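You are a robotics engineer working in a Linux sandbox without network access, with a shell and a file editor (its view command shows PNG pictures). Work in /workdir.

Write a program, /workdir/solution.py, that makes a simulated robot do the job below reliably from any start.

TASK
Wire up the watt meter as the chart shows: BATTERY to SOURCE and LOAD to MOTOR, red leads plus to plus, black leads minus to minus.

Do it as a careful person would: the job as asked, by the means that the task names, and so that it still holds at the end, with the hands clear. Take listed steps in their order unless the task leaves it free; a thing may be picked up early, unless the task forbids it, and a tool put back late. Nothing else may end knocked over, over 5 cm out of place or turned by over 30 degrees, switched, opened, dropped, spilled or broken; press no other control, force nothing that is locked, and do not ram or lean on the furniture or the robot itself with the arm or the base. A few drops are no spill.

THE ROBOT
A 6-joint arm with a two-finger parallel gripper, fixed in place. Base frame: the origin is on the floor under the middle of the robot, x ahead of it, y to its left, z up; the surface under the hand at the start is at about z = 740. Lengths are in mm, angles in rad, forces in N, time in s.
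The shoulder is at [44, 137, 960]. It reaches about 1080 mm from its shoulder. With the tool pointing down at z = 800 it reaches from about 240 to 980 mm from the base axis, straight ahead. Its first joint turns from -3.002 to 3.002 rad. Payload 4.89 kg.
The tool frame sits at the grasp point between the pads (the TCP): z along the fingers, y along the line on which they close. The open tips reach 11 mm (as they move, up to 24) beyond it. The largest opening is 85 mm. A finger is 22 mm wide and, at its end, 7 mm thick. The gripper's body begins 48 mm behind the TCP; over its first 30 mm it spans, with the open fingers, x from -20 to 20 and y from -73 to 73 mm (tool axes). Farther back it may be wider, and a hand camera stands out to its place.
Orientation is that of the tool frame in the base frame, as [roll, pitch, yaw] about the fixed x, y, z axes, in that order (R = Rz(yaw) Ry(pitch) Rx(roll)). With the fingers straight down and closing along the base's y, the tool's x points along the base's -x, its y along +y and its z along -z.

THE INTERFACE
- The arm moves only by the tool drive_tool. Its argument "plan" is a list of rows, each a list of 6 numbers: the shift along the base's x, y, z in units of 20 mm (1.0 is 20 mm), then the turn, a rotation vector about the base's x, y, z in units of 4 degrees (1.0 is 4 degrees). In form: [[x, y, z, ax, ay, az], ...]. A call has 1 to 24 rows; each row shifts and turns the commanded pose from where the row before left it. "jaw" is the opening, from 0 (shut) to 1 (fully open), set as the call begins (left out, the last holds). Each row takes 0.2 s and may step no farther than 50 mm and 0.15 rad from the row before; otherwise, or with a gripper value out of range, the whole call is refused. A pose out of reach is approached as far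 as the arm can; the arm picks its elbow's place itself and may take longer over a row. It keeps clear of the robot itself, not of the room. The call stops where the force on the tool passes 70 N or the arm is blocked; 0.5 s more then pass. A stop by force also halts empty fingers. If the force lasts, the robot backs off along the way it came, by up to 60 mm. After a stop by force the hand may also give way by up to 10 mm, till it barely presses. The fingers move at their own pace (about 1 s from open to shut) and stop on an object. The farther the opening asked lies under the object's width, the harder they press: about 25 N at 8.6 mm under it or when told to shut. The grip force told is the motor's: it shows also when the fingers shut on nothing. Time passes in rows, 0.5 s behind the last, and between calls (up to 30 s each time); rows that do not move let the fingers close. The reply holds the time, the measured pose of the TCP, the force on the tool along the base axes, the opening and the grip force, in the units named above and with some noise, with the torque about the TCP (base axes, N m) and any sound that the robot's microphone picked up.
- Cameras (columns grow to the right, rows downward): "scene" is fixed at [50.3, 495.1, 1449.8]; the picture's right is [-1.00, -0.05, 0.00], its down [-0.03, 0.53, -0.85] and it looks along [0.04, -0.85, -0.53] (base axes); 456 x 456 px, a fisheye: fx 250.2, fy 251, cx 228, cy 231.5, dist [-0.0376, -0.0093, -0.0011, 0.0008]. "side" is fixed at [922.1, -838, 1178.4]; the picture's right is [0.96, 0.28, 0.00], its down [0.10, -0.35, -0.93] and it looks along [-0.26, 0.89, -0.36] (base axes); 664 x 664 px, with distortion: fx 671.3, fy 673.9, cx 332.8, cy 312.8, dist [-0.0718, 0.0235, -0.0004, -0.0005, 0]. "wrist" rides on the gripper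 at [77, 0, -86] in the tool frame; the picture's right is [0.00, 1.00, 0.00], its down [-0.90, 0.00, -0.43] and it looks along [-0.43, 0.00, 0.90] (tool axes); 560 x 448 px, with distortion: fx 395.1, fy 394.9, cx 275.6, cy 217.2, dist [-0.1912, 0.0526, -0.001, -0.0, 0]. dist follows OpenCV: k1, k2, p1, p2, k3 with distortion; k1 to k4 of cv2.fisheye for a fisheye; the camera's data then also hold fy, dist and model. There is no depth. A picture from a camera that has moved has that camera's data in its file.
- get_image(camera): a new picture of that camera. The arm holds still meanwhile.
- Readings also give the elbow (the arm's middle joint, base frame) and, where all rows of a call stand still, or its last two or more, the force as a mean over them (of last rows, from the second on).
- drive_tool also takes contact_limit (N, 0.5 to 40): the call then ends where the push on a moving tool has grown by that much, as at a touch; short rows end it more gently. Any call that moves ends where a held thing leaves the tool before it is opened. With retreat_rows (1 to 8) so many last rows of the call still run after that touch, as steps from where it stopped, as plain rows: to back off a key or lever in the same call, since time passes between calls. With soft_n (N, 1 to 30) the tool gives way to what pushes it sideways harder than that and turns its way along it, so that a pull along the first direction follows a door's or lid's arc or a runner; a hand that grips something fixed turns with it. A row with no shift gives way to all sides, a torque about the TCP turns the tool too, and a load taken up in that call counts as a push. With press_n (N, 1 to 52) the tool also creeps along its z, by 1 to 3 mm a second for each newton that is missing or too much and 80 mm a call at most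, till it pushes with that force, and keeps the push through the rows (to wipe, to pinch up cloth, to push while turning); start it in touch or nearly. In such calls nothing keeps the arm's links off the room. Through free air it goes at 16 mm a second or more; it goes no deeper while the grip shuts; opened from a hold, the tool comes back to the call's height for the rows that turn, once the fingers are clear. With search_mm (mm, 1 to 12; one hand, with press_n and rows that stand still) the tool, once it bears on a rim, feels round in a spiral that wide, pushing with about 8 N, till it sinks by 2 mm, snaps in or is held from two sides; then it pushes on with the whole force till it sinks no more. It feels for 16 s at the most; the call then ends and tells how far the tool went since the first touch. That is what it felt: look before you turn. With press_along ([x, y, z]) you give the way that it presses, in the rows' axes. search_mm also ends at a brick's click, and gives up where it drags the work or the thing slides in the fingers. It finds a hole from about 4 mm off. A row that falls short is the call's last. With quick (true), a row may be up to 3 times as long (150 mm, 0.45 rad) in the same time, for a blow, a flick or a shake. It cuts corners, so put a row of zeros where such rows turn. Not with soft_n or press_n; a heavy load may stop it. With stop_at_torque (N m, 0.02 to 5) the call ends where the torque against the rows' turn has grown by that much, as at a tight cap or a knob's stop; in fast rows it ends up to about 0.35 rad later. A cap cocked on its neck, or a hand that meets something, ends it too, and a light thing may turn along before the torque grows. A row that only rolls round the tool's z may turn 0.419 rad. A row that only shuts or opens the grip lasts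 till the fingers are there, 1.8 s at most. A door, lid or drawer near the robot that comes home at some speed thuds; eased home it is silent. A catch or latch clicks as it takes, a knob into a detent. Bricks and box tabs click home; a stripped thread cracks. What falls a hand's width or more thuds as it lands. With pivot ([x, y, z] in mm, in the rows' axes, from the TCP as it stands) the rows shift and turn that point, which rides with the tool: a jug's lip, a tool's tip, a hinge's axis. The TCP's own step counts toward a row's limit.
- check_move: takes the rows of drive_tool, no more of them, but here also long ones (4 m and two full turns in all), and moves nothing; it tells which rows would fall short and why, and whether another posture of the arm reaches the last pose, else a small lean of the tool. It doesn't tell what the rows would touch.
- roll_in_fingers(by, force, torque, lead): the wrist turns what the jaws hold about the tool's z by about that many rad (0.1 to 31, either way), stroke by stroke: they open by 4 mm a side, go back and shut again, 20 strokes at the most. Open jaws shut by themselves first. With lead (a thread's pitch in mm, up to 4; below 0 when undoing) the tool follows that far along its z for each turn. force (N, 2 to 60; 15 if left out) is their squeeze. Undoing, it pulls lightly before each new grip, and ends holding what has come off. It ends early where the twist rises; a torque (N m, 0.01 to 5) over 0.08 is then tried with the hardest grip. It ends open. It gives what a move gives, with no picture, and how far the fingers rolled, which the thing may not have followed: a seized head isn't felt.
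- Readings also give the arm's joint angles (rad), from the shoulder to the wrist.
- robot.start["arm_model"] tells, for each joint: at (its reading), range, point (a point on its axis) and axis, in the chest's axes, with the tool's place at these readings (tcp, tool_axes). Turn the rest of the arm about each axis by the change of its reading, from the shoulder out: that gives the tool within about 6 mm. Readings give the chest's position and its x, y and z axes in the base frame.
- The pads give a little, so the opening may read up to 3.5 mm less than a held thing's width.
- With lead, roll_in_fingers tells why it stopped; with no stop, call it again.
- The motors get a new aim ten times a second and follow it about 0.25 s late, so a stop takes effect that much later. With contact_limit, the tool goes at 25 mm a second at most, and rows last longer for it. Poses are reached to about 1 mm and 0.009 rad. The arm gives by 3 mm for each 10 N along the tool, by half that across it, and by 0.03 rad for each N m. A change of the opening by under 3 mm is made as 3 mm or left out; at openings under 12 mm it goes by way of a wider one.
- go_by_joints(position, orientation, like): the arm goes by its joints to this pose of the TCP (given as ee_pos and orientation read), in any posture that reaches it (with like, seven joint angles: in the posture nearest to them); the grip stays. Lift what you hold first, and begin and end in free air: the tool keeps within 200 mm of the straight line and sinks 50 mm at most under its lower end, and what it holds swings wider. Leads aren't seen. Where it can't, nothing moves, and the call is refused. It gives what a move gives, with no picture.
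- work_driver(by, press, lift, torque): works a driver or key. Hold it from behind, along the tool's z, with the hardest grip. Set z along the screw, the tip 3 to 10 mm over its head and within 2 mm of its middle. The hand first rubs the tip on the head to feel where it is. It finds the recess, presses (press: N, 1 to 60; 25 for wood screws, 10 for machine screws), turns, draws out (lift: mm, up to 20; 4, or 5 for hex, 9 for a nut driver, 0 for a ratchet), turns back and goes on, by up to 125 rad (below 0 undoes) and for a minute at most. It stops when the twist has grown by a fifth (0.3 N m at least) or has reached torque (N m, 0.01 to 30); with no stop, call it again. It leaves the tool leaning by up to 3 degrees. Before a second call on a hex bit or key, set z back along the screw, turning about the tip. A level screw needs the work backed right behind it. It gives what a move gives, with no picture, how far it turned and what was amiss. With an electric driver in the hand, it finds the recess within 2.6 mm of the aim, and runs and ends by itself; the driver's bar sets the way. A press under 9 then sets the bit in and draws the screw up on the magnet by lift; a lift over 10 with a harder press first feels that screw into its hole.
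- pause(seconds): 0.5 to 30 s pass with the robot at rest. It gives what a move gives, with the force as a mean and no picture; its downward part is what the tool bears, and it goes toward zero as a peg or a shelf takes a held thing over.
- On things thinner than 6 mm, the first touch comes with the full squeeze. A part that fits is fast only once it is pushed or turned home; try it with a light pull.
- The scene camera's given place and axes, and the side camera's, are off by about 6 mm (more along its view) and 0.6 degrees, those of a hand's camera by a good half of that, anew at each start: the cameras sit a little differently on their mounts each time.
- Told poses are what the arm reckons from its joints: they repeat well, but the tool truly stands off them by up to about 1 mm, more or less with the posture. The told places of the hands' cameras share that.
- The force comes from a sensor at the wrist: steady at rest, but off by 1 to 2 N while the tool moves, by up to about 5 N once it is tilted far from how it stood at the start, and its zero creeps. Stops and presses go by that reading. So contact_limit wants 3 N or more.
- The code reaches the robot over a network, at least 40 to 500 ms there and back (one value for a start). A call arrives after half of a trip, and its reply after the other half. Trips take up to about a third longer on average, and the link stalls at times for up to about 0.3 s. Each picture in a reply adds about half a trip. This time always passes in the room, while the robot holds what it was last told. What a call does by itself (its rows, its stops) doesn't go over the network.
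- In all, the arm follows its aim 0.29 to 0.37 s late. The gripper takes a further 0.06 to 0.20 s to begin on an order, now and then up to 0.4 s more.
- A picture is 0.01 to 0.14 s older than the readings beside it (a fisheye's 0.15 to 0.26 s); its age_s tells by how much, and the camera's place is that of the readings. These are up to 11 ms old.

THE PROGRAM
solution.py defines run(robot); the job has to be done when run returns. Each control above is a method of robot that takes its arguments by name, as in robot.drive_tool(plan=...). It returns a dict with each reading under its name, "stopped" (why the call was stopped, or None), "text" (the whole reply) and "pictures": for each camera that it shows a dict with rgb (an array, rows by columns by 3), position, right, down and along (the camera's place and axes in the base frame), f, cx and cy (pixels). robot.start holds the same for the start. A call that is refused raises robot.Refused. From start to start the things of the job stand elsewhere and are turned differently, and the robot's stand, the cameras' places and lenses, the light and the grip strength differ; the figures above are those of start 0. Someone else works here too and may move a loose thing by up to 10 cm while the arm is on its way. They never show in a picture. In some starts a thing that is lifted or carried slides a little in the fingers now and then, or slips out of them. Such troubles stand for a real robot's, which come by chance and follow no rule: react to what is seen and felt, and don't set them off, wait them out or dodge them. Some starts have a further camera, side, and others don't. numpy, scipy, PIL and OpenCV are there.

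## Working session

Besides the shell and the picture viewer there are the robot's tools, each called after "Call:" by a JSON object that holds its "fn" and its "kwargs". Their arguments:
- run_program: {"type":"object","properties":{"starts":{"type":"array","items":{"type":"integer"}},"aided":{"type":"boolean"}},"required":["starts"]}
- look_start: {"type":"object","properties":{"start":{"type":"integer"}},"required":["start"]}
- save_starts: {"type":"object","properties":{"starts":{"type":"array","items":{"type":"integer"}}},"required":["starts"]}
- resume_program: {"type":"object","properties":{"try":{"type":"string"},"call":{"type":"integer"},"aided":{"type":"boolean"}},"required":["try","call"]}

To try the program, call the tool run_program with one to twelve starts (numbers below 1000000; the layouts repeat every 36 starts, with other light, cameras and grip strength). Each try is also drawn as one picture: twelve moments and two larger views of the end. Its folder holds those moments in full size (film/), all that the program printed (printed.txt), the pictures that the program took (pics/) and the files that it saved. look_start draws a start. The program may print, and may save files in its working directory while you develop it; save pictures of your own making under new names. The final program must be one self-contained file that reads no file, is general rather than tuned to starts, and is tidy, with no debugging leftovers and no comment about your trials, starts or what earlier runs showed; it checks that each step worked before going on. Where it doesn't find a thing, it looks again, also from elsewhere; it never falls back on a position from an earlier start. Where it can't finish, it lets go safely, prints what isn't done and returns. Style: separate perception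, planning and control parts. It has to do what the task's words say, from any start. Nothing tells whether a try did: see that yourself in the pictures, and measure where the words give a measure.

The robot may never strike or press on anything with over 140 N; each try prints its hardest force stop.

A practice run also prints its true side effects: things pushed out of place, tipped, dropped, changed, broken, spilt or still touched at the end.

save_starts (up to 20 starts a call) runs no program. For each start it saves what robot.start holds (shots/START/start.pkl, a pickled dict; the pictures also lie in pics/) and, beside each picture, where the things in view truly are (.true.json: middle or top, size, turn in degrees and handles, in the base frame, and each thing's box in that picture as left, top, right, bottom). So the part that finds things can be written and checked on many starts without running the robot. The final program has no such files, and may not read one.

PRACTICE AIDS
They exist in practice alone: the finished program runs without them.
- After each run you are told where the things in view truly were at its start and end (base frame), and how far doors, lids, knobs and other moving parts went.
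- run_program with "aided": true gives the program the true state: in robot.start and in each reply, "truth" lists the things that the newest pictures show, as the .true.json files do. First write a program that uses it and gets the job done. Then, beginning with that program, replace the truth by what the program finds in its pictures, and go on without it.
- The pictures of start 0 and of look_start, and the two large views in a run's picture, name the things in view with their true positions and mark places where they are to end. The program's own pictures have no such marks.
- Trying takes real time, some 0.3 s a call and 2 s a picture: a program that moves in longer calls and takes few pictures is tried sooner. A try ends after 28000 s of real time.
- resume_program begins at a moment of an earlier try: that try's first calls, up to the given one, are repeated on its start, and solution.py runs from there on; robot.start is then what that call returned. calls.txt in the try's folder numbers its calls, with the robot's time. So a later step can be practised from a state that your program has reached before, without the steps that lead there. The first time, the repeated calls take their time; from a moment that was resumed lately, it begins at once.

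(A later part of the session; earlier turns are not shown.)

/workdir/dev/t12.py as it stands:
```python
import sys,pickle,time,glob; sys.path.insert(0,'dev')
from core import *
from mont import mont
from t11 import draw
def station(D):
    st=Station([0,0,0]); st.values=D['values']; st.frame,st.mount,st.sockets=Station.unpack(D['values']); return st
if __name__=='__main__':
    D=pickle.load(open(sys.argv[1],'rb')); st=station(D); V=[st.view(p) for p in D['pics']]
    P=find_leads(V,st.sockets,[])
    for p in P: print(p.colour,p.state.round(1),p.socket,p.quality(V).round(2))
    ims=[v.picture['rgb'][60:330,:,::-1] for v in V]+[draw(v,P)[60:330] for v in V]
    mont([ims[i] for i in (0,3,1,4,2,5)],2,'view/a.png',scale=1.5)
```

```bash
cd /workdir && python3 dev/ev.py 031; grep "^STEP\|^##" runs/031_*/log.txt | cut -c1-200 | head -120
```

```text
031_start95 PAIRS OK depth 18.2..18.9 | steps 10 minroom -0.7 covered 1 | grip 24 presnap [14, 15, 17, 18, 16, 12, 13, 12] maxF 23.3 wig 3 drags 2 looks 8 | short 0
031_start131 PAIRS OK depth 15.7..16.8 | steps 10 minroom 1.4 covered 2 | grip 31 presnap [19, 13, 13, 12, 15, 15, 14, 14] maxF 21.3 wig 3 drags 2 looks 9 | short 0
031_start167 PAIRS OK depth 17.3..18.2 | steps 9 minroom -0.7 covered 0 | grip 36 presnap [15, 16, 14, 14, 14, 9, 12, 15] maxF 21.3 wig 0 drags 1 looks 8 | short 0
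031_start203 PAIRS OK depth 17.0..17.8 | steps 10 minroom -0.3 covered 1 | grip 27 presnap [14, 14, 13, 14, 15, 18, 11, 14] maxF 22.2 wig 3 drags 2 looks 9 | short 0
031_start239 PAIRS OK depth 16.3..17.1 | steps 10 minroom -1.7 covered 0 | grip 28 presnap [12, 18, 14, 14, 13, 15, 14, 15] maxF 22.0 wig 3 drags 1 looks 8 | short 0
       ## SOURCE -: stopped in row 9: the force on the tool changed by as much as was asked; the commanded pose now lies on the row's line, as far along as t
031_start275 PAIRS OK depth 17.9..18.8 | steps 9 minroom -1.0 covered 0 | grip 35 presnap [15, 16, 15, 14, 14, 14, 15, 15] maxF 20.4 wig 0 drags 1 looks 9 | short 0
031_start311 PAIRS OK depth 16.3..17.3 | steps 12 minroom -6.1 covered 4 | grip 40 presnap [19, 14, 13, 15, 12, 12, 9, 12] maxF 22.3 wig 3 drags 3 looks 10 | short 0
       ## MOTOR +: stopped in row 6: the force on the tool changed by as much as was asked; the commanded pose now lies on the row's line, as far along as th
031_start347 PAIRS OK depth 18.6..19.4 | steps 10 minroom -2.1 covered 0 | grip 41 presnap [13, 16, 16, 16, 15, 12, 14, 16] maxF 21.8 wig 0 drags 1 looks 8 | short 0
       ## SOURCE -: stopped in row 9: the force on the tool changed by as much as was asked; the commanded pose now lies on the row's line, as far along as t
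runs/031_start131/log.txt:STEP b[-48.6 -67.7   6.5  -0.2  -5. ] -> SOURCE - (33, 24, 0, 0.0) cost -8.0 room 4.8 covered False call 21
runs/031_start131/log.txt:## SOURCE -: done
runs/031_start131/log.txt:STEP b[-112.9  -59.5    6.5   22.5   -0.6] -> BATTERY - (33, 24, 0, 0.0) cost -8.0 room 24.8 covered False call 56
runs/031_start131/log.txt:## BATTERY -: done
runs/031_start131/log.txt:STEP r[-12.4 -54.7   5.5 -50.1  -2.5] -> DRAG [ -37.8 -103.3   -0. ] (135, 20, 0.0, 0.0) cost 12.0 room 3.2 covered True call 90
runs/031_start131/log.txt:## dragging a red plug clear: done
runs/031_start131/log.txt:STEP r[ -90.4 -133.7    6.   -16.4   -0.6] -> LOAD + (33, 24, 0, 0.0) cost -8.0 room 9.1 covered False call 106
runs/031_start131/log.txt:## LOAD +: done
runs/031_start131/log.txt:STEP r[ 46.5 -32.2   6.   24.2  -0.6] -> MOTOR + (37, 24, 3, 0.0) cost -0.9 room 1.4 covered False call 138
runs/031_start131/log.txt:## MOTOR +: done
runs/031_start131/log.txt:STEP r[-157.2  -94.5    6.    10.8   -3.8] -> SOURCE + (37, 24, -3, 0.0) cost 9.4 room 1.5 covered False call 169
runs/031_start131/log.txt:## SOURCE +: done
runs/031_start131/log.txt:STEP r[-192.8 -109.     7.5   64.9   -3.8] -> BATTERY + (33, 24, 0, 0.0) cost -8.0 room 24.0 covered False call 201
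runs/031_start131/log.txt:## BATTERY +: done
runs/031_start131/log.txt:STEP b[150.6 -78.7   6.  -16.2  -1.9] -> DRAG [-22.4 -76.8  -0. ] (75, 20, 0.0, 0.0) cost 17.5 room 4.2 covered True call 232
runs/031_start131/log.txt:## dragging a black plug clear: done
runs/031_start131/log.txt:STEP b[ 124.9 -151.     5.    -7.6   -1.2] -> LOAD - (33, 24, 0, 0.0) cost 4.0 room 25.6 covered False call 248
runs/031_start131/log.txt:## LOAD -: done
runs/031_start131/log.txt:STEP b[ 184.5 -124.9    6.   -69.9   -3.1] -> MOTOR - (33, 24, 0, 0.0) cost -8.0 room 25.2 covered False call 280
runs/031_start131/log.txt:## MOTOR -: done
runs/031_start131/log.txt:## All four leads are plugged in as the chart shows.
runs/031_start167/log.txt:STEP r[ -6.5 -58.6   6.8 -33.5  -1.2] -> LOAD + (33, 24, 0, 0.0) cost -8.0 room 12.5 covered False call 21
runs/031_start167/log.txt:## LOAD +: done
runs/031_start167/log.txt:STEP b[  2.6 -36.4   9.5   6.4 -18.8] -> DRAG [-28.2 -20.8  -0. ] (155, 20, 0.0, 0.0) cost 12.4 room 3.1 covered False call 53
runs/031_start167/log.txt:## dragging a black plug clear: done
runs/031_start167/log.txt:STEP b[ -1.6 -56.1   9.5   1.6 -16.2] -> SOURCE - (30, 24, -3, 0.0) cost 5.2 room -0.7 covered False call 69
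runs/031_start167/log.txt:## SOURCE -: done
runs/031_start167/log.txt:STEP r[ 84.3 -58.7   5.8 -23.8   0. ] -> MOTOR + (33, 24, 0, 0.0) cost -8.0 room 17.3 covered False call 101
runs/031_start167/log.txt:## MOTOR +: done
runs/031_start167/log.txt:STEP b[-94.1 -82.8   5.8  60.6  -1.2] -> BATTERY - (33, 24, 0, 0.0) cost -8.0 room 21.9 covered False call 133
runs/031_start167/log.txt:## BATTERY -: done
runs/031_start167/log.txt:STEP r[-156.8  -94.9    6.5   10.1   -1.2] -> SOURCE + (33, 24, 0, 0.0) cost 2.6 room 24.3 covered False call 165
runs/031_start167/log.txt:## SOURCE +: done
runs/031_start167/log.txt:STEP r[-196.3 -105.8    6.    64.2   -1.9] -> BATTERY + (33, 24, 0, 0.0) cost -8.0 room 24.0 covered False call 197
runs/031_start167/log.txt:## BATTERY +: done
runs/031_start167/log.txt:STEP b[151.1 -78.6   5.5 -15.    1.2] -> LOAD - (33, 24, 3, 0.0) cost 3.3 room 4.2 covered False call 229
runs/031_start167/log.txt:## LOAD -: done
runs/031_start167/log.txt:STEP b[192.5 -98.9   4.5 -59.4   0. ] -> MOTOR - (33, 24, 0, 0.0) cost -8.0 room 16.2 covered False call 261
runs/031_start167/log.txt:## MOTOR -: done
runs/031_start167/log.txt:## All four leads are plugged in as the chart shows.
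runs/031_start203/log.txt:STEP b[-48.7 -67.5   7.   -0.4  -3.8] -> SOURCE - (33, 24, 0, 0.0) cost -8.0 room 4.8 covered False call 21
runs/031_start203/log.txt:## SOURCE -: done
runs/031_start203/log.txt:STEP r[ -8.8 -67.7   7.  -26.6  -2.5] -> DRAG [   6.5 -109.8   -0. ] (135, 20, 0.0, 0.0) cost 22.0 room -0.3 covered False call 53
runs/031_start203/log.txt:## dragging a red plug clear: done
runs/031_start203/log.txt:STEP r[ -41.5 -167.7    9.    -1.     6.2] -> LOAD + (33, 24, 0, 0.0) cost -8.0 room 3.4 covered False call 70
runs/031_start203/log.txt:## LOAD +: done
runs/031_start203/log.txt:STEP r[108.3 -94.9   5.5 -45.9  -0.6] -> MOTOR + (33, 24, 0, 0.0) cost -8.0 room 14.0 covered False call 102
runs/031_start203/log.txt:## MOTOR +: done
runs/031_start203/log.txt:STEP b[-112.8  -80.8    6.5   37.9   -0.6] -> BATTERY - (33, 24, 0, 0.0) cost -8.0 room 19.0 covered False call 134
runs/031_start203/log.txt:## BATTERY -: done
runs/031_start203/log.txt:STEP r[-157.5  -94.3    5.2   10.1   -1.2] -> SOURCE + (37, 24, -3, 0.0) cost 11.6 room 0.8 covered False call 166
runs/031_start203/log.txt:## SOURCE +: done
runs/031_start203/log.txt:STEP r[-192.2 -108.9    9.    64.4   -2.5] -> BATTERY + (33, 24, 0, 0.0) cost -8.0 room 23.1 covered False call 198
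runs/031_start203/log.txt:## BATTERY +: done
runs/031_start203/log.txt:STEP b[151.2 -78.    4.8 -17.   -5. ] -> DRAG [ 12.4 -53.6  -0. ] (90, 20, 0.0, 0.0) cost 18.3 room 10.7 covered True call 236
runs/031_start203/log.txt:## dragging a black plug clear: done
runs/031_start203/log.txt:STEP b[ 158.6 -129.4    5.5  -11.4   -0.6] -> LOAD - (33, 24, 0, 0.0) cost 3.5 room 19.2 covered False call 252
runs/031_start203/log.txt:## LOAD -: done
runs/031_start203/log.txt:STEP b[ 191.2 -112.6    5.8  -65.5   -1.9] -> MOTOR - (33, 24, 0, 0.0) cost -8.0 room 23.1 covered False call 284
runs/031_start203/log.txt:## MOTOR -: done
runs/031_start203/log.txt:## All four leads are plugged in as the chart shows.
runs/031_start239/log.txt:STEP r[ -6.8 -57.8   5.8 -33.5  -0.6] -> LOAD + (33, 24, 0, 0.0) cost -8.0 room 12.0 covered False call 21
runs/031_start239/log.txt:## LOAD +: done
runs/031_start239/log.txt:STEP b[ -0.3 -36.3   9.5   7.8 -17.5] -> SOURCE - (37, 24, -3, 0.0) cost 8.5 room -1.7 covered False call 53
runs/031_start239/log.txt:## SOURCE -: stopped in row 9: the force on the tool changed by as much as was asked; the commanded pose now lies on the row's line, as far along as the tool got
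runs/031_start239/log.txt:STEP b[ -1.2 -36.7   8.5  10.1 -16.9] -> DRAG [-26.8 -22.6  -0. ] (155, 20, 0.0, 0.0) cost 12.4 room 4.0 covered False call 66
runs/031_start239/log.txt:## dragging a black plug clear: done
runs/031_start239/log.txt:STEP b[ -8.2 -58.2   9.8   9.6 -16.9] -> SOURCE - (33, 24, -3, 0.0) cost -6.7 room 2.9 covered False call 82
runs/031_start239/log.txt:## SOURCE -: done
runs/031_start239/log.txt:STEP r[ 86.9 -53.9   5.5 -21.2  -0.6] -> MOTOR + (33, 24, 0, 0.0) cost -8.0 room 17.1 covered False call 116
runs/031_start239/log.txt:## MOTOR +: done
runs/031_start239/log.txt:STEP b[-94.6 -83.2   5.5  61.9   0. ] -> BATTERY - (33, 24, 0, 0.0) cost -8.0 room 21.2 covered False call 147
runs/031_start239/log.txt:## BATTERY -: done
runs/031_start239/log.txt:STEP r[-157.2  -94.5    5.8   10.8   -1.2] -> SOURCE + (33, 24, 0, 0.0) cost 2.6 room 24.9 covered False call 178
runs/031_start239/log.txt:## SOURCE +: done
runs/031_start239/log.txt:STEP r[-193.1 -108.3    5.5   64.9   -1.2] -> BATTERY + (33, 24, 0, 0.0) cost -8.0 room 23.5 covered False call 210
runs/031_start239/log.txt:## BATTERY +: done
runs/031_start239/log.txt:STEP b[151.1 -78.1   6.  -15.1  -2.5] -> LOAD - (37, 24, 3, 0.0) cost 4.6 room 4.5 covered False call 241
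runs/031_start239/log.txt:## LOAD -: done
runs/031_start239/log.txt:STEP b[191.6 -98.4   6.  -59.4  -1.2] -> MOTOR - (33, 24, 0, 0.0) cost -8.0 room 18.9 covered False call 273
runs/031_start239/log.txt:## MOTOR -: done
runs/031_start239/log.txt:## All four leads are plugged in as the chart shows.
runs/031_start275/log.txt:STEP r[ -7.1 -58.1   6.  -33.5  -0.6] -> LOAD + (33, 24, 0, 0.0) cost -8.0 room 12.3 covered False call 21
runs/031_start275/log.txt:## LOAD +: done
runs/031_start275/log.txt:STEP b[  2.9 -35.5   9.5   6.5 -17.5] -> DRAG [-28.1 -20.8  -0. ] (155, 20, 0.0, 0.0) cost 12.4 room 3.8 covered False call 53
runs/031_start275/log.txt:## dragging a black plug clear: done
runs/031_start275/log.txt:STEP b[ -1.9 -56.1   9.5   1.6 -16.9] -> SOURCE - (30, 24, -3, 0.0) cost 6.0 room -1.0 covered False call 69
runs/031_start275/log.txt:## SOURCE -: done
runs/031_start275/log.txt:STEP r[ 83.4 -58.3   6.  -22.5  -0.6] -> MOTOR + (33, 24, 0, 0.0) cost -8.0 room 18.7 covered False call 102
runs/031_start275/log.txt:## MOTOR +: done
runs/031_start275/log.txt:STEP b[-94.3 -82.6   6.2  60.6   0. ] -> BATTERY - (33, 24, 0, 0.0) cost -8.0 room 20.9 covered False call 133
runs/031_start275/log.txt:## BATTERY -: done
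runs/031_start275/log.txt:STEP r[-157.2  -94.5    6.5   10.8   -2.5] -> SOURCE + (33, 24, 0, 0.0) cost 2.6 room 23.2 covered False call 168
runs/031_start275/log.txt:## SOURCE +: done
runs/031_start275/log.txt:STEP r[-193.9 -108.3    6.5   64.9   -1.2] -> BATTERY + (33, 24, 0, 0.0) cost -8.0 room 25.1 covered False call 199
runs/031_start275/log.txt:## BATTERY +: done
runs/031_start275/log.txt:STEP b[150.2 -78.8   7.5 -16.2  -5. ] -> LOAD - (37, 24, 3, 0.0) cost 4.7 room 3.8 covered False call 230
runs/031_start275/log.txt:## LOAD -: done
runs/031_start275/log.txt:STEP b[191.2 -98.8   6.  -59.4  -1.9] -> MOTOR - (33, 24, 0, 0.0) cost -8.0 room 19.8 covered False call 262
runs/031_start275/log.txt:## MOTOR -: done
runs/031_start275/log.txt:## All four leads are plugged in as the chart shows.
runs/031_start311/log.txt:STEP b[-48.3 -67.2   6.5  -0.2  -3.8] -> SOURCE - (33, 24, 0, 0.0) cost -8.0 room 4.8 covered False call 21
runs/031_start311/log.txt:## SOURCE -: done
runs/031_start311/log.txt:STEP b[-113.2  -58.8    6.    22.5   -1.9] -> BATTERY - (33, 24, 0, 0.0) cost -8.0 room 24.3 covered False call 55
runs/031_start311/log.txt:## BATTERY -: done
runs/031_start311/log.txt:STEP r[-12.7 -54.3   5.8 -50.8  -2.5] -> DRAG [ -39.  -102.9   -0. ] (135, 20, 0.0, 0.0) cost 16.1 room 1.6 covered True call 89
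runs/031_start311/log.txt:## dragging a red plug clear: done
runs/031_start311/log.txt:STEP r[ -92.8 -133.1    6.5  -15.6   -1.2] -> LOAD + (33, 24, 0, 0.0) cost -8.0 room 8.9 covered False call 105
runs/031_start311/log.txt:## LOAD +: done
runs/031_start311/log.txt:STEP b[151.1 -77.5   5.5 -15.6  -1.9] -> LOAD - (33, 24, 0, 0.0) cost 4.3 room 34.3 covered False call 138
runs/031_start311/log.txt:## LOAD -: done
runs/031_start311/log.txt:STEP b[193.  -97.3   6.  -58.8  -1.9] -> MOTOR - (33, 24, 0, 0.0) cost -8.0 room 56.4 covered False call 170
runs/031_start311/log.txt:## MOTOR -: done
runs/031_start311/log.txt:STEP r[-157.   -94.2    5.8   10.1   -1.2] -> SOURCE + (37, 24, -3, 0.0) cost 10.1 room 1.3 covered False call 202
runs/031_start311/log.txt:## SOURCE +: done
runs/031_start311/log.txt:STEP r[-191.7 -108.9    8.    64.4   -1.9] -> BATTERY + (33, 24, 0, 0.0) cost -8.0 room 22.7 covered False call 233
runs/031_start311/log.txt:## BATTERY +: done
runs/031_start311/log.txt:STEP r[ 41.3 -32.1   6.5  28.   -1.2] -> MOTOR + (37, 24, -3, 0.0) cost 38.1 room -5.9 covered True call 268
runs/031_start311/log.txt:## MOTOR +: stopped in row 6: the force on the tool changed by as much as was asked; the commanded pose now lies on the row's line, as far along as the tool got
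runs/031_start311/log.txt:STEP r[ 41.2 -31.7   6.2  28.   -1.2] -> DRAG [-29.1 -46.6  -0. ] (110, 20, 0.0, 0.0) cost 68.4 room -6.1 covered True call 281
```

```bash
cd /workdir && wc -l src/*.py && cat src/40_plan.py && cat dev/order.py
```

```text
  122 src/00_head.py
  118 src/10_view.py
  134 src/20_station.py
  164 src/30_plugs.py
   81 src/35_cables.py
  253 src/40_plan.py
   79 src/50_arm.py
  284 src/60_job.py
 1235 total
# ======================================================================================
# Planning: grasps
# ======================================================================================

TILT = 10.0          # keeps the knuckles off the boxes
GRIP_DEPTH = 20.0    # a held plug's axis crosses the tool's z this far beyond the TCP
HOVER = 65.0         # how far above a grasp the hand comes in and leaves
ROLLS = (0, 8, 16, 24)    # leaning towards the robot lengthens its reach
HAND_BODY = [((-22, -55, -80), (22, 55, -32)), ((-42, -42, -220), (42, 42, -80)), ((40, -35, -125), (105, 35, -62))]


@dataclass
class Balls:
    """Things in the way, as centres and radii."""
    centres: np.ndarray
    radii: np.ndarray

    @classmethod
    def filling(cls, boxes):
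        cells = [grid(*(np.linspace(low, high, int(high - low) // 8 + 1) for low, high in zip(*box))) for box in boxes]
        return cls(np.vstack([points.reshape(-1, 3) for points in cells]), np.zeros(1))

    @classmethod
    def along_leads(cls, plugs):
        along = np.arange(2, PLUG_LENGTH, 3)
        centres, radii = [[0, 0, -1e3]], [0]
        for plug in plugs:
            cable = np.vstack([plug.cable, (plug.cable[1:] + plug.cable[:-1]) / 2])
            centres += [*plug.at(along), *cable]
            radii += [*plug_radius(along), *[CABLE_RADIUS] * len(cable)]
        return cls(np.array(centres, float), np.array(radii, float))

    def cover(self, plug, length=47):
        """Whether one of them lies on or hangs over the plug's axis, up to this far from its tip."""
        offsets = self.centres[:, None] - plug.at(np.arange(2, length, 4))
        return bool(np.any((np.linalg.norm(offsets[..., :2], axis=2) < 5) & (offsets[..., 2] > 2)))


SOLIDS = Balls.filling(BOXES)


@dataclass(frozen=True)
class Grasp:
    along: float = 33.0      # the middle of the pads, from the pin's tip; beyond the tail it is on the cable
    opening: float = 24.0
    aside: float = 0.0       # the lead's offset from the middle between the open fingers
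    roll: float = 0.0

    def pose(self, plug):
        point, heading, pitch = plug.place_at(self.along)
        axes = hand_axes(heading, TILT + pitch, self.roll)
        return Pose(point - axes @ [0, self.aside, GRIP_DEPTH], axes)

    def room(self, plug, balls, shift=0):
        """Least distance between the balls and the hand (with the gap between its fingers) at one or more shifts."""
        fingers = [(low * (1, 0, 1) - high * Y, high) for low, high in hand_boxes(self.opening) if low[1] > 0]
        local = self.pose(plug).inverse @ (balls.centres - shift)
        beyond = np.array([np.maximum(low - local, local - high) for low, high in np.array(fingers + HAND_BODY)])
        return (np.linalg.norm(np.maximum(beyond, 0), axis=-1) + np.minimum(beyond.max(-1), 0) - balls.radii).min()

    def cost(self, plug, leads, shift=0):
        if self.room(plug, SOLIDS, shift) < 2:
            return np.inf
        oddness = np.interp(self.along, (2, 30, 33, 37, 75, 155), (6, 1, 0, 1.3, 2.8, 8)) + abs(self.aside) / 3
        return oddness + (24 - self.opening) / 3 + self.roll / 8 + 3 * max(0, 3 - self.room(plug, leads, shift))


LOOSE_GRASPS = [Grasp(along, opening, aside)
                for along in (33, 30, 37) for opening, aside in ((24, 0), (24, 3), (24, -3), (18, 0))]
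SEATED_GRASPS = [Grasp(opening=20, roll=roll) for roll in ROLLS]
CABLE_GRASPS = [Grasp(along, 20) for along in (75, 90, 110, 135, 155)]
PIN_GRASPS = [Grasp(2, 20)]


def aiming_pose(held, tip, roll):
    """The tool's pose that puts the tip of a held plug (tool frame) there, pointing into the boxes.

    One picture tells the plug's pitch only roughly, so a small one is left as it is.  The pose errs
    towards a raised tip, since a plug that points down jams in its socket.
    """
    _, pitch = angles_of(hand_axes(0, TILT) @ held.axis)
    sure_pitch = pitch - np.clip(pitch, -0.7, 3.3)
    axes = hand_axes(0, TILT + np.clip(0.7 - sure_pitch, -5, 15), roll)
    return Pose(tip - axes @ held.tip, axes)


# ======================================================================================
# Planning: what to do next
# ======================================================================================

OTHER_END = {one: other for pair in CHART for one, other in (pair, pair[::-1])}
HOME_DEPTH = 13.3    # a pin that is seen to stick in less deep hasn't snapped in


@dataclass
class Step:
    """Grasps a lead and draws it by shift; then takes its plug to the socket, if one is given."""
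    plug: Plug
    grasp: Grasp
    shift: np.ndarray
    socket: str
    cost: float

    def poses(self):
        """Above the grasp, the grasp itself, and where the drawing ends."""
        pose = self.grasp.pose(self.plug)
        return pose @ Pose(-HOVER * Z), pose, pose.shifted(self.shift)

    def likeness(self, other):
        """How much of a repetition this step would be after the other."""
        if self.socket != other.socket or not self.plug.overlaps(other.plug):
            return 0
        return 1 + (self.grasp == other.grasp) + (np.linalg.norm(self.shift - other.shift) < 30)


def is_home(plug):
    return plug.socket is not None and plug.tip[1] > HOME_DEPTH


def open_connections(plugs):
    """The connections of the chart that aren't made."""
    made = {(plug.socket, plug.partner.socket) for plug in plugs
            if plug.partner and is_home(plug) and is_home(plug.partner)}
    return [pair for pair in CHART if pair not in made]


def socket_for(plug, plugs):
    """Where a plug belongs, or None while that can't be told."""
    partner = plug.partner
    taken = {other.socket for other in plugs if other is not plug}
    if partner is None:
        return plug.socket
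    if partner.socket:
        return None if OTHER_END[partner.socket] in taken else OTHER_END[partner.socket]
    if plug.socket and OTHER_END[plug.socket] not in taken:
        return plug.socket
    pairs = [pair for pair in CHART if colour_of(pair[0]) == plug.colour and not taken & set(pair)]
    if not pairs:
        return None
    others = [other.middle[0] for other in plugs if other.colour == plug.colour and other not in (plug, partner)]
    left_lead = (plug.middle[0] + partner.middle[0]) / 2 < (np.mean(others) if others else 0)
    left_end = np.cross(plug.axis + partner.axis, plug.middle - partner.middle)[2] > 0
    return pairs[0 if left_lead else -1][0 if left_end else 1]


def order_cost(plug, socket, plugs):
    """Finish a lead before the next is begun, and so that no loose plug ends up under a lead's arch."""
    if plug.partner.socket:
        return -8
    here, there = SOCKETS[socket], SOCKETS[OTHER_END[socket]]
    sweep = np.radians(range(0, 181, 10))
    arch = np.c_[(here + there) / 2 + (here - there) / 2 * np.cos(sweep), -45 - 80 * np.sin(sweep)]
    buried = sum(np.linalg.norm(arch - other.middle[:2], axis=1).min() < 25
                 for other in plugs if not other.socket and other not in (plug, plug.partner))
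    enclosed = next(name for name, x in SOCKETS.items() if min(here, there) < x < max(here, there))
    outer_end = abs(SOCKETS[enclosed] - here) < abs(SOCKETS[enclosed] - there)
    beside_arch = any(other.socket == enclosed for other in plugs)
    return 2 * buried + outer_end * (25 if beside_arch else 2) + abs(plug.state[3]) / 40 - plug.middle[1] / 40


def has_slack(plug, grasp, shift):
    """Whether the cable lets the grasped point go that far from a seated other end."""
    if not (plug.partner and plug.partner.socket):
        return True
    point, heading, _ = plug.place_at(grasp.along)
    span = point + shift - 20 * direction(heading) - plug.partner.at(PLUG_LENGTH + 20)
    return np.linalg.norm(span) + 50 < CABLE_LENGTH + PLUG_LENGTH - grasp.along


def landing_cost(plug, shift, neighbours, leads):
    """How poorly a plug would lie after being dragged by shift."""
    moved = Plug(plug.colour, plug.state + np.r_[shift, 0, 0])
    if abs(moved.middle[0]) > 235 or moved.middle[1] < BENCH_FRONT + 70 or Grasp().room(moved, SOLIDS) < 5:
        return np.inf
    way = plug.middle + np.outer(np.linspace(0.2, 1, 5), shift)
    bumps = sum(np.linalg.norm(way - other.middle, axis=1).min() < 15 for other in neighbours)
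    overhang = max(0, BENCH_FRONT + 15 - plug.cable[:, 1].min() - shift[1] / 2)
    cost = 6 * bumps + overhang / 10 + 4 * leads.cover(moved, 100) + 0.6 * max(0, 15 - Grasp().room(moved, leads))
    if plug.partner and plug.partner.socket:    # the cable should run in a wide bow towards the other socket
        here, there = SOCKETS[plug.partner.socket], SOCKETS[OTHER_END[plug.partner.socket]]
        cost += max(0, 80 - np.sign(there - here) * (moved.middle[0] - here)) / 4
    return cost


def brushing_cost(plug, grasp, shift, leads):
    """How much the hand would meet other leads while it draws this one."""
    way = np.linspace(0.25 * shift, shift, round(np.linalg.norm(shift)) // 12)[:, None]
    return 2 * max(0, 3 - grasp.room(plug, leads, way)) if grasp.room(plug, SOLIDS, shift) > 2 else np.inf


def drag_steps(plug, plugs, cost):
    """Ways to pull a plug into the open, backwards by its cable or forwards by its pin."""
    neighbours = [other for other in plugs if other is not plug]
    leads = Balls.along_leads(neighbours)
    staying = Balls.along_leads([other.stub() if other is plug.partner else other for other in neighbours])
    for sense, grasps in ((-1, CABLE_GRASPS), (1, PIN_GRASPS)):
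        efforts = {grasp: grasp.cost(plug, leads) for grasp in grasps}
        for angle, length in itertools.product(range(-90, 91, 30), (35, 55, 80, 110)):
            shift = sense * length * direction(plug.state[3] + angle)
            outcome = length / 40 + (angle / 70) ** 2 + landing_cost(plug, shift, neighbours, staying)
            for grasp, effort in efforts.items():
                if outcome + effort < 100 and has_slack(plug, grasp, shift):
                    brushing = brushing_cost(plug, grasp, shift, staying)
                    yield Step(plug, grasp, shift, None, cost + effort + outcome + brushing)


def hauling_steps(plug, leads, cost):
    """Ways to draw in the cable of a seated plug, so that its unseen other end comes into the open."""
    for grasp, angle, length in itertools.product(CABLE_GRASPS[-2:], range(-90, 91, 30), (55, 80, 110)):
        point, heading, _ = plug.place_at(grasp.along)
        shift, gain = length * direction(heading + angle), length * np.cos(np.radians(angle))
        if np.linalg.norm(point + shift - plug.cable[0]) + 10 < grasp.along - PLUG_LENGTH:
            effort = grasp.cost(plug, leads) + brushing_cost(plug, grasp, shift, leads)
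            yield Step(plug, grasp, shift, None, cost + effort - gain / 5)


def clearing_steps(plug, plugs, cost):
    """Drags that free a plug.  A plug that rides on it would come along, so that one is better moved."""
    riders = [other for other in plugs if other is not plug and not other.socket
              and Balls.along_leads([other.stub()]).cover(plug, PLUG_LENGTH + 5)]
    for rider in riders:
        yield from drag_steps(rider, plugs, cost)
    yield from drag_steps(plug, plugs, cost + 10 * len(riders))


def steps_for(plug, plugs):
    socket = socket_for(plug, plugs)
    leads = Balls.along_leads([other for other in plugs if other is not plug])
    if plug.socket:
        if socket and not (socket == plug.socket and is_home(plug)):
            shift, cost = (0 * Y, -10) if socket == plug.socket else (-30 * Y, 40)
            yield from (Step(plug, grasp, shift, socket, cost + grasp.cost(plug, leads)) for grasp in SEATED_GRASPS)
        elif not plug.partner and all(other.socket != OTHER_END[plug.socket] for other in plugs):
            yield from hauling_steps(plug, leads, 45)
    elif socket:
        cost, covered = order_cost(plug, socket, plugs), leads.cover(plug)
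        shift = 3 * Z - 25 * covered * direction(plug.state[3])
        for grasp in LOOSE_GRASPS:
            trouble = covered * (4 + max(0, 3 - grasp.room(plug, leads, shift)))
            yield Step(plug, grasp, shift, socket, cost + trouble + grasp.cost(plug, leads))
        yield from clearing_steps(plug, plugs, cost + 9)
    else:
        yield from clearing_steps(plug, plugs, 50)


def possible_steps(plugs, tried):
    """The ways to go on, the most promising first; what was tried before counts less."""
    steps = [step for plug in plugs for step in steps_for(plug, plugs)]
    for step in steps:
        step.cost += 5 * sum(step.likeness(earlier) for earlier in tried)
    return sorted((step for step in steps if step.cost < 100), key=lambda step: step.cost)



ORDERS=[["SOURCE -","LOAD +"],["LOAD +","SOURCE -"],["SOURCE -","BATTERY -","LOAD +"],["LOAD +","MOTOR +","SOURCE -"]]
_oc=order_cost
def order_cost(plug,socket,plugs):
    order=ORDERS[int(JOB[0].robot.start["pictures"]["wrist"]["rgb"].sum())%len(ORDERS)]
    taken={p.socket for p in plugs}; todo=[s for s in order if s not in taken]
    if todo: return -8 if socket==todo[0] else 60
    return _oc(plug,socket,plugs)
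```

```bash
cd /workdir && cat src/00_head.py src/30_plugs.py src/35_cables.py
```

```text
"""Wire up the watt meter: BATTERY to SOURCE and LOAD to MOTOR, red on plus, black on minus.

The program finds the three boxes, measures their sockets with the hand camera (calibrating that
camera on the way) and then repeats: look at the leads, choose a plug and its socket, pick the plug
up, push it home.  A plug that the fingers can't get at is first dragged clear, and one that hasn't
snapped in is pressed again.  It ends when a fresh look shows every lead between its two sockets.

Lengths are in mm, forces in N, angles in degrees.  The bench frame has its origin on the bench top
under the middle of the meter's front; x runs to the right along the row of boxes, y into the
sockets, z up.  A heading is an angle about z, counted from y towards -x.
"""
import itertools
from dataclasses import dataclass, field, replace
from functools import cached_property

import cv2
import numpy as np
from scipy.optimize import least_squares
from scipy.spatial.transform import Rotation

# ======================================================================================
# The things of the job
# ======================================================================================

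X, Y, Z = np.eye(3)
BENCH_HEIGHT = 740.0
BENCH_FRONT = -270.0      # y of the bench's near edge

SOCKETS = {"BATTERY +": -194, "BATTERY -": -156, "SOURCE +": -62, "SOURCE -": -24,
           "LOAD +": 24, "LOAD -": 62, "MOTOR +": 156, "MOTOR -": 194}    # x of each socket
SOCKET_HEIGHT = 38.0
SOCKET_RADIUS = 9.5
CHART = [("BATTERY +", "SOURCE +"), ("BATTERY -", "SOURCE -"),
         ("LOAD +", "MOTOR +"), ("LOAD -", "MOTOR -")]                     # left end, right end

METER_HEIGHT = 80.0
BOXES = [((-223, 0, 0), (-127, 70, 90)), ((-81, 0, 0), (81, 70, METER_HEIGHT)),
         ((127, 0, 0), (223, 70, 76)), ((156, 15, 76), (194, 53, 125))]    # opposite corners

PIN, MIDDLE, PLUG_LENGTH = 16.0, 31.0, 54.0      # from the pin's tip: grip's front, its middle, the tail
PLUG_RADIUS, CABLE_RADIUS = 6.0, 2.0
PLUG_PROFILE = [(0, 1.5), (3, 2), (PIN - 0.1, 2), (PIN, 6), (43, 6), (46.5, 3.7), (PLUG_LENGTH, 2.6)]
CABLE_LENGTH = 228.0
COLOURS = ("red", "black")


def colour_of(socket):
    return "red" if socket.endswith("+") else "black"


# ======================================================================================
# Geometry
# ======================================================================================

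def unit(v):
    return v / np.linalg.norm(v, axis=-1, keepdims=True)


def turn(axis, degrees):
    return Rotation.from_rotvec(np.radians(degrees) * np.asarray(axis, float)).as_matrix()


def direction(heading, pitch=0.0):
    heading, pitch = np.broadcast_arrays(np.radians(heading), np.radians(pitch))
    return np.stack([-np.sin(heading) * np.cos(pitch), np.cos(heading) * np.cos(pitch), np.sin(pitch)], -1)


def angles_of(axis):
    """Heading and pitch of a unit vector."""
    return np.degrees([np.arctan2(-axis[0], axis[1]), np.arcsin(axis[2])])


def corners(box):
    return grid(*zip(*box)).reshape(-1, 3)


def grid(*ranges):
    """All combinations of the given values, with the coordinates in the last axis."""
    return np.stack(np.meshgrid(*ranges, indexing="ij"), -1).astype(float)


@dataclass
class Pose:
    p: np.ndarray = field(default_factory=lambda: np.zeros(3))
    R: np.ndarray = field(default_factory=lambda: np.eye(3))

    def __matmul__(self, other):
        if isinstance(other, Pose):
            return Pose(self.p + self.R @ other.p, self.R @ other.R)
        return np.asarray(other, float) @ self.R.T + self.p

    @property
    def inverse(self):
        return Pose(-self.p @ self.R, self.R.T)

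    def shifted(self, by):
        return Pose(self.p + by, self.R)

    def way_to(self, other):
        """The shift and the rotation vector (rad) that lead from this pose to the other."""
        return other.p - self.p, Rotation.from_matrix(other.R @ self.R.T).as_rotvec()


def hand_axes(heading=0.0, tilt=0.0, roll=0.0):
    """Fingers down, camera behind them; tilt swings the finger tips ahead, roll to the right."""
    return turn(Z, heading) @ turn(Y, -roll) @ turn(X, tilt) @ np.array([-Y, -X, -Z]).T


def finger_length(opening):
    """How far the finger tips reach beyond the TCP."""
    return np.sqrt(57.0 ** 2 - (opening / 2 - 5.5) ** 2) - 32.7


def hand_boxes(opening):
    """The two fingers, from tip to knuckle, as boxes in the tool frame."""
    inner, tip = opening / 2, finger_length(opening)
    finger = [((-11, inner, tip - 18), (11, inner + 7, tip)),
              ((-11, inner, tip - 38), (11, inner + 12, tip - 18)),
              ((-18, inner, tip - 56), (18, inner + 22, tip - 42))]
    return [np.sort(np.multiply(box, (1, side, 1)), axis=0) for side in (-1, 1) for box in finger]


# ======================================================================================
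# Perception: plugs
# ======================================================================================

def plug_radius(along):
    return np.interp(along, *zip(*PLUG_PROFILE))


def outline_marks():
    """Marks on a plug's outline: distance from the tip, to the side, towards the rim; outward normal."""
    marks = [(0.3, 0, 0, -1, 0)] * 2
    for side in (-1, 1):
        marks += [(along, side * plug_radius(along), 0, 0, side)
                  for along in (3, 5, 7, 9, 19, 24, 29, 34, 39, 42, 49, 53)]
        marks += [(along, side * plug_radius(along), 0, 0.55, side * 0.84) for along in (43.8, 44.8, 45.8)]
        marks += [(PIN, side * 4, 3.8, -1, 0)] * 2
    return np.array(marks, float)


OUTLINE = outline_marks()
ON_PIN = OUTLINE[:, 0] < PIN


@dataclass(eq=False)
class Plug:
    """A plug's state is its grip's middle, its heading and its pitch; or many states, row by row."""
    colour: str
    state: np.ndarray
    socket: str = None
    cable: np.ndarray = None      # points along its half of the cable
    partner: "Plug" = None

    @classmethod
    def pointing(cls, colour, tip, axis, socket=None):
        return cls(colour, np.r_[tip - MIDDLE * axis, angles_of(axis)], socket)

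    @property
    def middle(self):
        return self.state[..., :3]

    @property
    def axis(self):
        return direction(self.state[..., 3], self.state[..., 4])

    @property
    def tip(self):
        return self.at(0)

    def at(self, along):
        return self.middle + np.multiply.outer(MIDDLE - np.asarray(along), self.axis)

    def place_at(self, along):
        """Point, heading and pitch of the lead this far from the pin's tip, on the plug or on its cable."""
        if along <= PLUG_LENGTH:
            return self.at(along), *self.state[3:]
        index = round((along - PLUG_LENGTH) / (CABLE_LENGTH / 2) * (len(self.cable) - 1))
        heading, _ = angles_of(unit(self.cable[index - 1] - self.cable[index + 1]))
        return np.r_[self.cable[index, :2], max(PLUG_RADIUS, self.cable[index, 2] - 10)], heading, 0.0

    def seen_from(self, pose):
        """The same plug in the frame of this pose."""
        return Plug.pointing(self.colour, pose.inverse @ self.tip, self.axis @ pose.R)

    def varied(self, changes):
        """Shifted to the side, ahead and up, then turned in heading and pitch."""
        shifts = changes[:, :3] @ turn(Z, self.state[3]).T
        return Plug(self.colour, self.state + np.c_[shifts, changes[:, 3:]], self.socket)

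    def match(self, views, band):
        """Contrast across the outline of the body and of the pin, 1 at best, for rows of states."""
        middle, axis = self.middle[:, None], self.axis[:, None]
        along, across, rim, back, out = OUTLINE.T[..., None]
        shade = "even_red" if self.socket and self.colour == "red" else self.colour
        contrast, count = 0, 0
        for view in views:
            ray = unit(middle - view.pose.p)
            side = unit(np.cross(axis, ray))
            rim_side = np.cross(axis, side) * np.sign((axis * ray).sum(-1, keepdims=True))
            edge = middle + (MIDDLE - along) * axis + across * side + rim * rim_side
            normal = out * side - back * axis
            inward = np.minimum(band, plug_radius(along))
            pixels = view.project(np.stack([edge - inward * normal, edge + band * normal]))
            shown = pixel_values(view.unhidden, pixels[1]) > 0.5
            if self.colour == "black":
                shown &= ON_PIN | (pixel_values(view.colours.near_red, pixels).max(0) < 0.3)
            inside, outside = np.where(ON_PIN, pixel_values(view.colours.gold, pixels),
                                       pixel_values(view.colours[shade], pixels))
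            contrast, count = contrast + shown * (inside - outside), count + shown
        body = OUTLINE[:, 0] > 27 if self.socket else ~ON_PIN
        return [contrast[:, part].sum(1) / (count[:, part].sum(1) + 1) for part in (body, ON_PIN)]

    def quality(self, views):
        return np.ravel(Plug(self.colour, self.state[None], self.socket).match(views, 2.0))

    def fitted(self, views, leeway=(15, 15, 15, 40, 30), sizes=(3, 3, 2, 2, 1, 1, 1, 0.5, 0.5, 0.25, 0.25)):
        """The state near this one that fits the views best; leeway weighs each kind of change."""
        steps = grid(*[(0, -1, 1)] * 5).reshape(-1, 5) * (1, 1, 1, 2.5, 2.5)
        change = np.zeros(5)
        for size in sizes:
            changes = change + size * steps
            body, pin = self.varied(changes).match(views, max(size, 1.0))
            reluctance = 0.03 * ((changes / leeway) ** 2).sum(1)
            change = changes[np.argmax(body + (0 if self.socket else 0.6 * pin) - reluctance)]
        return Plug(self.colour, self.varied(change[None]).state[0], self.socket)

    def stub(self):
        """The plug with just the beginning of its cable."""
        return replace(self, cable=self.cable[:4])

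    def overlaps(self, other):
        return np.linalg.norm(self.at([8, 25]) - other.at([8, 25]), axis=1).min() < 7

    def collides(self, other):
        """Whether the two grips would take up the same room, whichever way they point."""
        grip = np.arange(PIN + 2, 44, 4)
        return np.linalg.norm(self.at(grip)[:, None] - other.at(grip), axis=-1).min() < 7


def is_outside_boxes(points):
    low, high = np.moveaxis(BOXES, 1, 0)[..., :2]
    return ~np.all((points[..., None, :2] > low + 2) & (points[..., None, :2] < high), -1).any(-1)


def plug_guesses(view, colour):
    """Plugs that seem to lie on the bench in this view: a thick stroke with gold at its end."""
    spots = grid(range(-420, 420, 3), range(-400, 50, 3), [PLUG_RADIUS]).reshape(-1, 3)
    disc = cv2.getStructuringElement(cv2.MORPH_ELLIPSE, (7, 7))
    thick = np.minimum(cv2.erode(view.colours.red + view.colours.black, disc), cv2.dilate(view.colours[colour], disc))
    spots = spots[is_outside_boxes(spots + 7 * Y) & (view.sample(thick, spots) > 0.5)]
    states = np.c_[spots, np.zeros((len(spots), 2))][:, None] + np.arange(-180, 180, 8)[:, None] * np.eye(5)[3]
    states = states[view.sample(view.colours.gold, Plug(colour, states).at(7)) > 0.3]
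    body, pin = Plug(colour, states).match([view], 2.5)
    score, guesses = np.minimum(body, 2.5 * pin) + body + pin, []
    for index in np.argsort(-score)[:np.sum((body > 0.3) & (pin > 0.1))]:
        guess = Plug(colour, states[index])
        if not any(guess.overlaps(other) for other in guesses):
            guesses.append(guess)
    return guesses


def at_true_height(guess, view, views):
    """A plug may hang in another lead: of its places on one view's line of sight, the one that all views bear out."""
    rises, ray = np.arange(0, 60, 3), view.pose.p - guess.middle
    states = guess.state + np.outer(rises / ray[2], np.r_[ray, 0, 0])
    body, pin = Plug(guess.colour, states).match(views, 2.5)
    return Plug(guess.colour, states[np.argmax(body + pin - rises / 200)])


def find_loose_plugs(views, colour, known):
    """The plugs of this colour that lie about where no known plug is, the clearest first."""
    found = []
    for guess in (at_true_height(guess, view, views) for view in views for guess in plug_guesses(view, colour)):
        if not any(guess.overlaps(plug) for _, plug in found):
            plug = guess.fitted(views)
            body, pin = plug.quality(views)
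            if body > 0.25 and pin > 0.15 and body + pin / 2 > 0.6 and is_outside_boxes(plug.tip):
                found.append((body + pin, plug))
    plugs = []
    for _, plug in sorted(found, key=lambda entry: -entry[0]):
        if not any(plug.collides(other) for other in known + plugs):
            plugs.append(plug)
    return plugs


# ======================================================================================
# Perception: cables
# ======================================================================================

def stroke_at(views, colour, points):
    """How clearly the views that show the points have a thin line there."""
    total, count = 0.05, 0.25
    for view in views:
        pixels = view.project(points)
        shown = pixel_values(view.unhidden, pixels)
        total, count = total + shown * pixel_values(view.colours.strokes[colour], pixels), count + shown
    return total / count


def trace_cable(views, plug, steps=16, beam=250):
    """The half of the cable that leaves this plug, by a beam search for a smooth line in space."""
    bends = grid([-56, -44, *range(-32, 33, 4), 44, 56], range(-14, 15, 7)).reshape(-1, 2)
    step = CABLE_LENGTH / 2 / steps
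    paths, angles, scores = plug.at([PLUG_LENGTH])[None], angles_of(-plug.axis)[None], np.zeros(1)
    for _ in range(steps):
        parent = np.repeat(np.arange(len(paths)), len(bends))
        bend = np.tile(bends, (len(paths), 1))
        start, angles = paths[parent, -1], angles[parent] + bend
        end = start + step * direction(*angles.T)
        angles[end[:, 2] < CABLE_RADIUS, 1] = 0
        end[:, 2] = np.maximum(end[:, 2], CABLE_RADIUS)
        scores = (scores[parent] + stroke_at(views, plug.colour, np.stack([(start + end) / 2, end])).mean(0)
                  - ((bend / (45, 40)) ** 2).sum(1) - end[:, 2] / 400)
        sector, leaders = (angles[:, 0] // 30).astype(int) % 12, np.full(12, -np.inf)
        np.maximum.at(leaders, sector, scores)
        order = np.argsort(0.9 * leaders[sector] - scores)[:8 * beam]    # keeps the sharp turns in the race
        cells = np.c_[end[order] / (1.5, 1.5, 3), angles[order, 0] / 10].round()
        keep = order[np.sort(np.unique(cells, axis=0, return_index=True)[1])[:beam]]
        paths, angles, scores = np.hstack([paths[parent[keep]], end[keep, None]]), angles[keep], scores[keep]
    return paths[0]


def pair_up(plugs, joined):
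    """Makes partners of those plugs of one colour whose half cables meet or whose sockets are known as joined."""
    def gap(pair):
        one, other = (plug.cable for plug in pair)
        seen = np.linalg.norm(one[-1] - other[-1]) + 15 * (1 + unit(one[-1] - one[-3]) @ unit(other[-1] - other[-3]))
        return min(seen, 30) if {plug.socket for plug in pair} in joined else seen

    pairs = sorted(itertools.combinations(plugs, 2), key=gap)
    if pairs and gap(pairs[0]) < 42:
        rest = [(one, other) for one, other in pairs if not {one, other} & set(pairs[0])
                and np.linalg.norm(one.cable[0] - other.cable[0]) < CABLE_LENGTH]
        for one, other in pairs[:1] + rest[:1]:
            one.partner, other.partner = other, one


def find_seated_plug(views, name, socket):
    """The plug that sticks in this socket, if there is one."""
    guess = Plug.pointing(colour_of(name), socket + (PIN - 2) * Y, Y, name)
    plug = guess.fitted(views, leeway=(1, 40, 1, 4, 4))
    return plug if plug.quality(views)[0] > 0.35 else None


def is_believable(views, plug):
    """A poor match counts only if a cable leaves it and it doesn't seem sunk into the bench."""
    body, pin = plug.quality(views)
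    has_cable = stroke_at(views, plug.colour, plug.cable).mean() > 0.35
    return plug.socket or min(body, pin) > 0.5 or (has_cable and (body + pin > 1 or plug.middle[2] > 3.2))


def find_leads(views, sockets, joined):
    """All plugs in view, seated or loose, each with its half cable and its partner."""
    everything = []
    for colour in COLOURS:
        plugs = [find_seated_plug(views, name, sockets[name]) for name in SOCKETS if colour_of(name) == colour]
        plugs = [plug for plug in plugs if plug]
        plugs += find_loose_plugs(views, colour, everything + plugs)
        for plug in plugs:
            plug.cable = trace_cable(views, plug)
        plugs = [plug for plug in plugs if is_believable(views, plug)][:4]
        pair_up(plugs, joined)
        everything += plugs
    return everything
```

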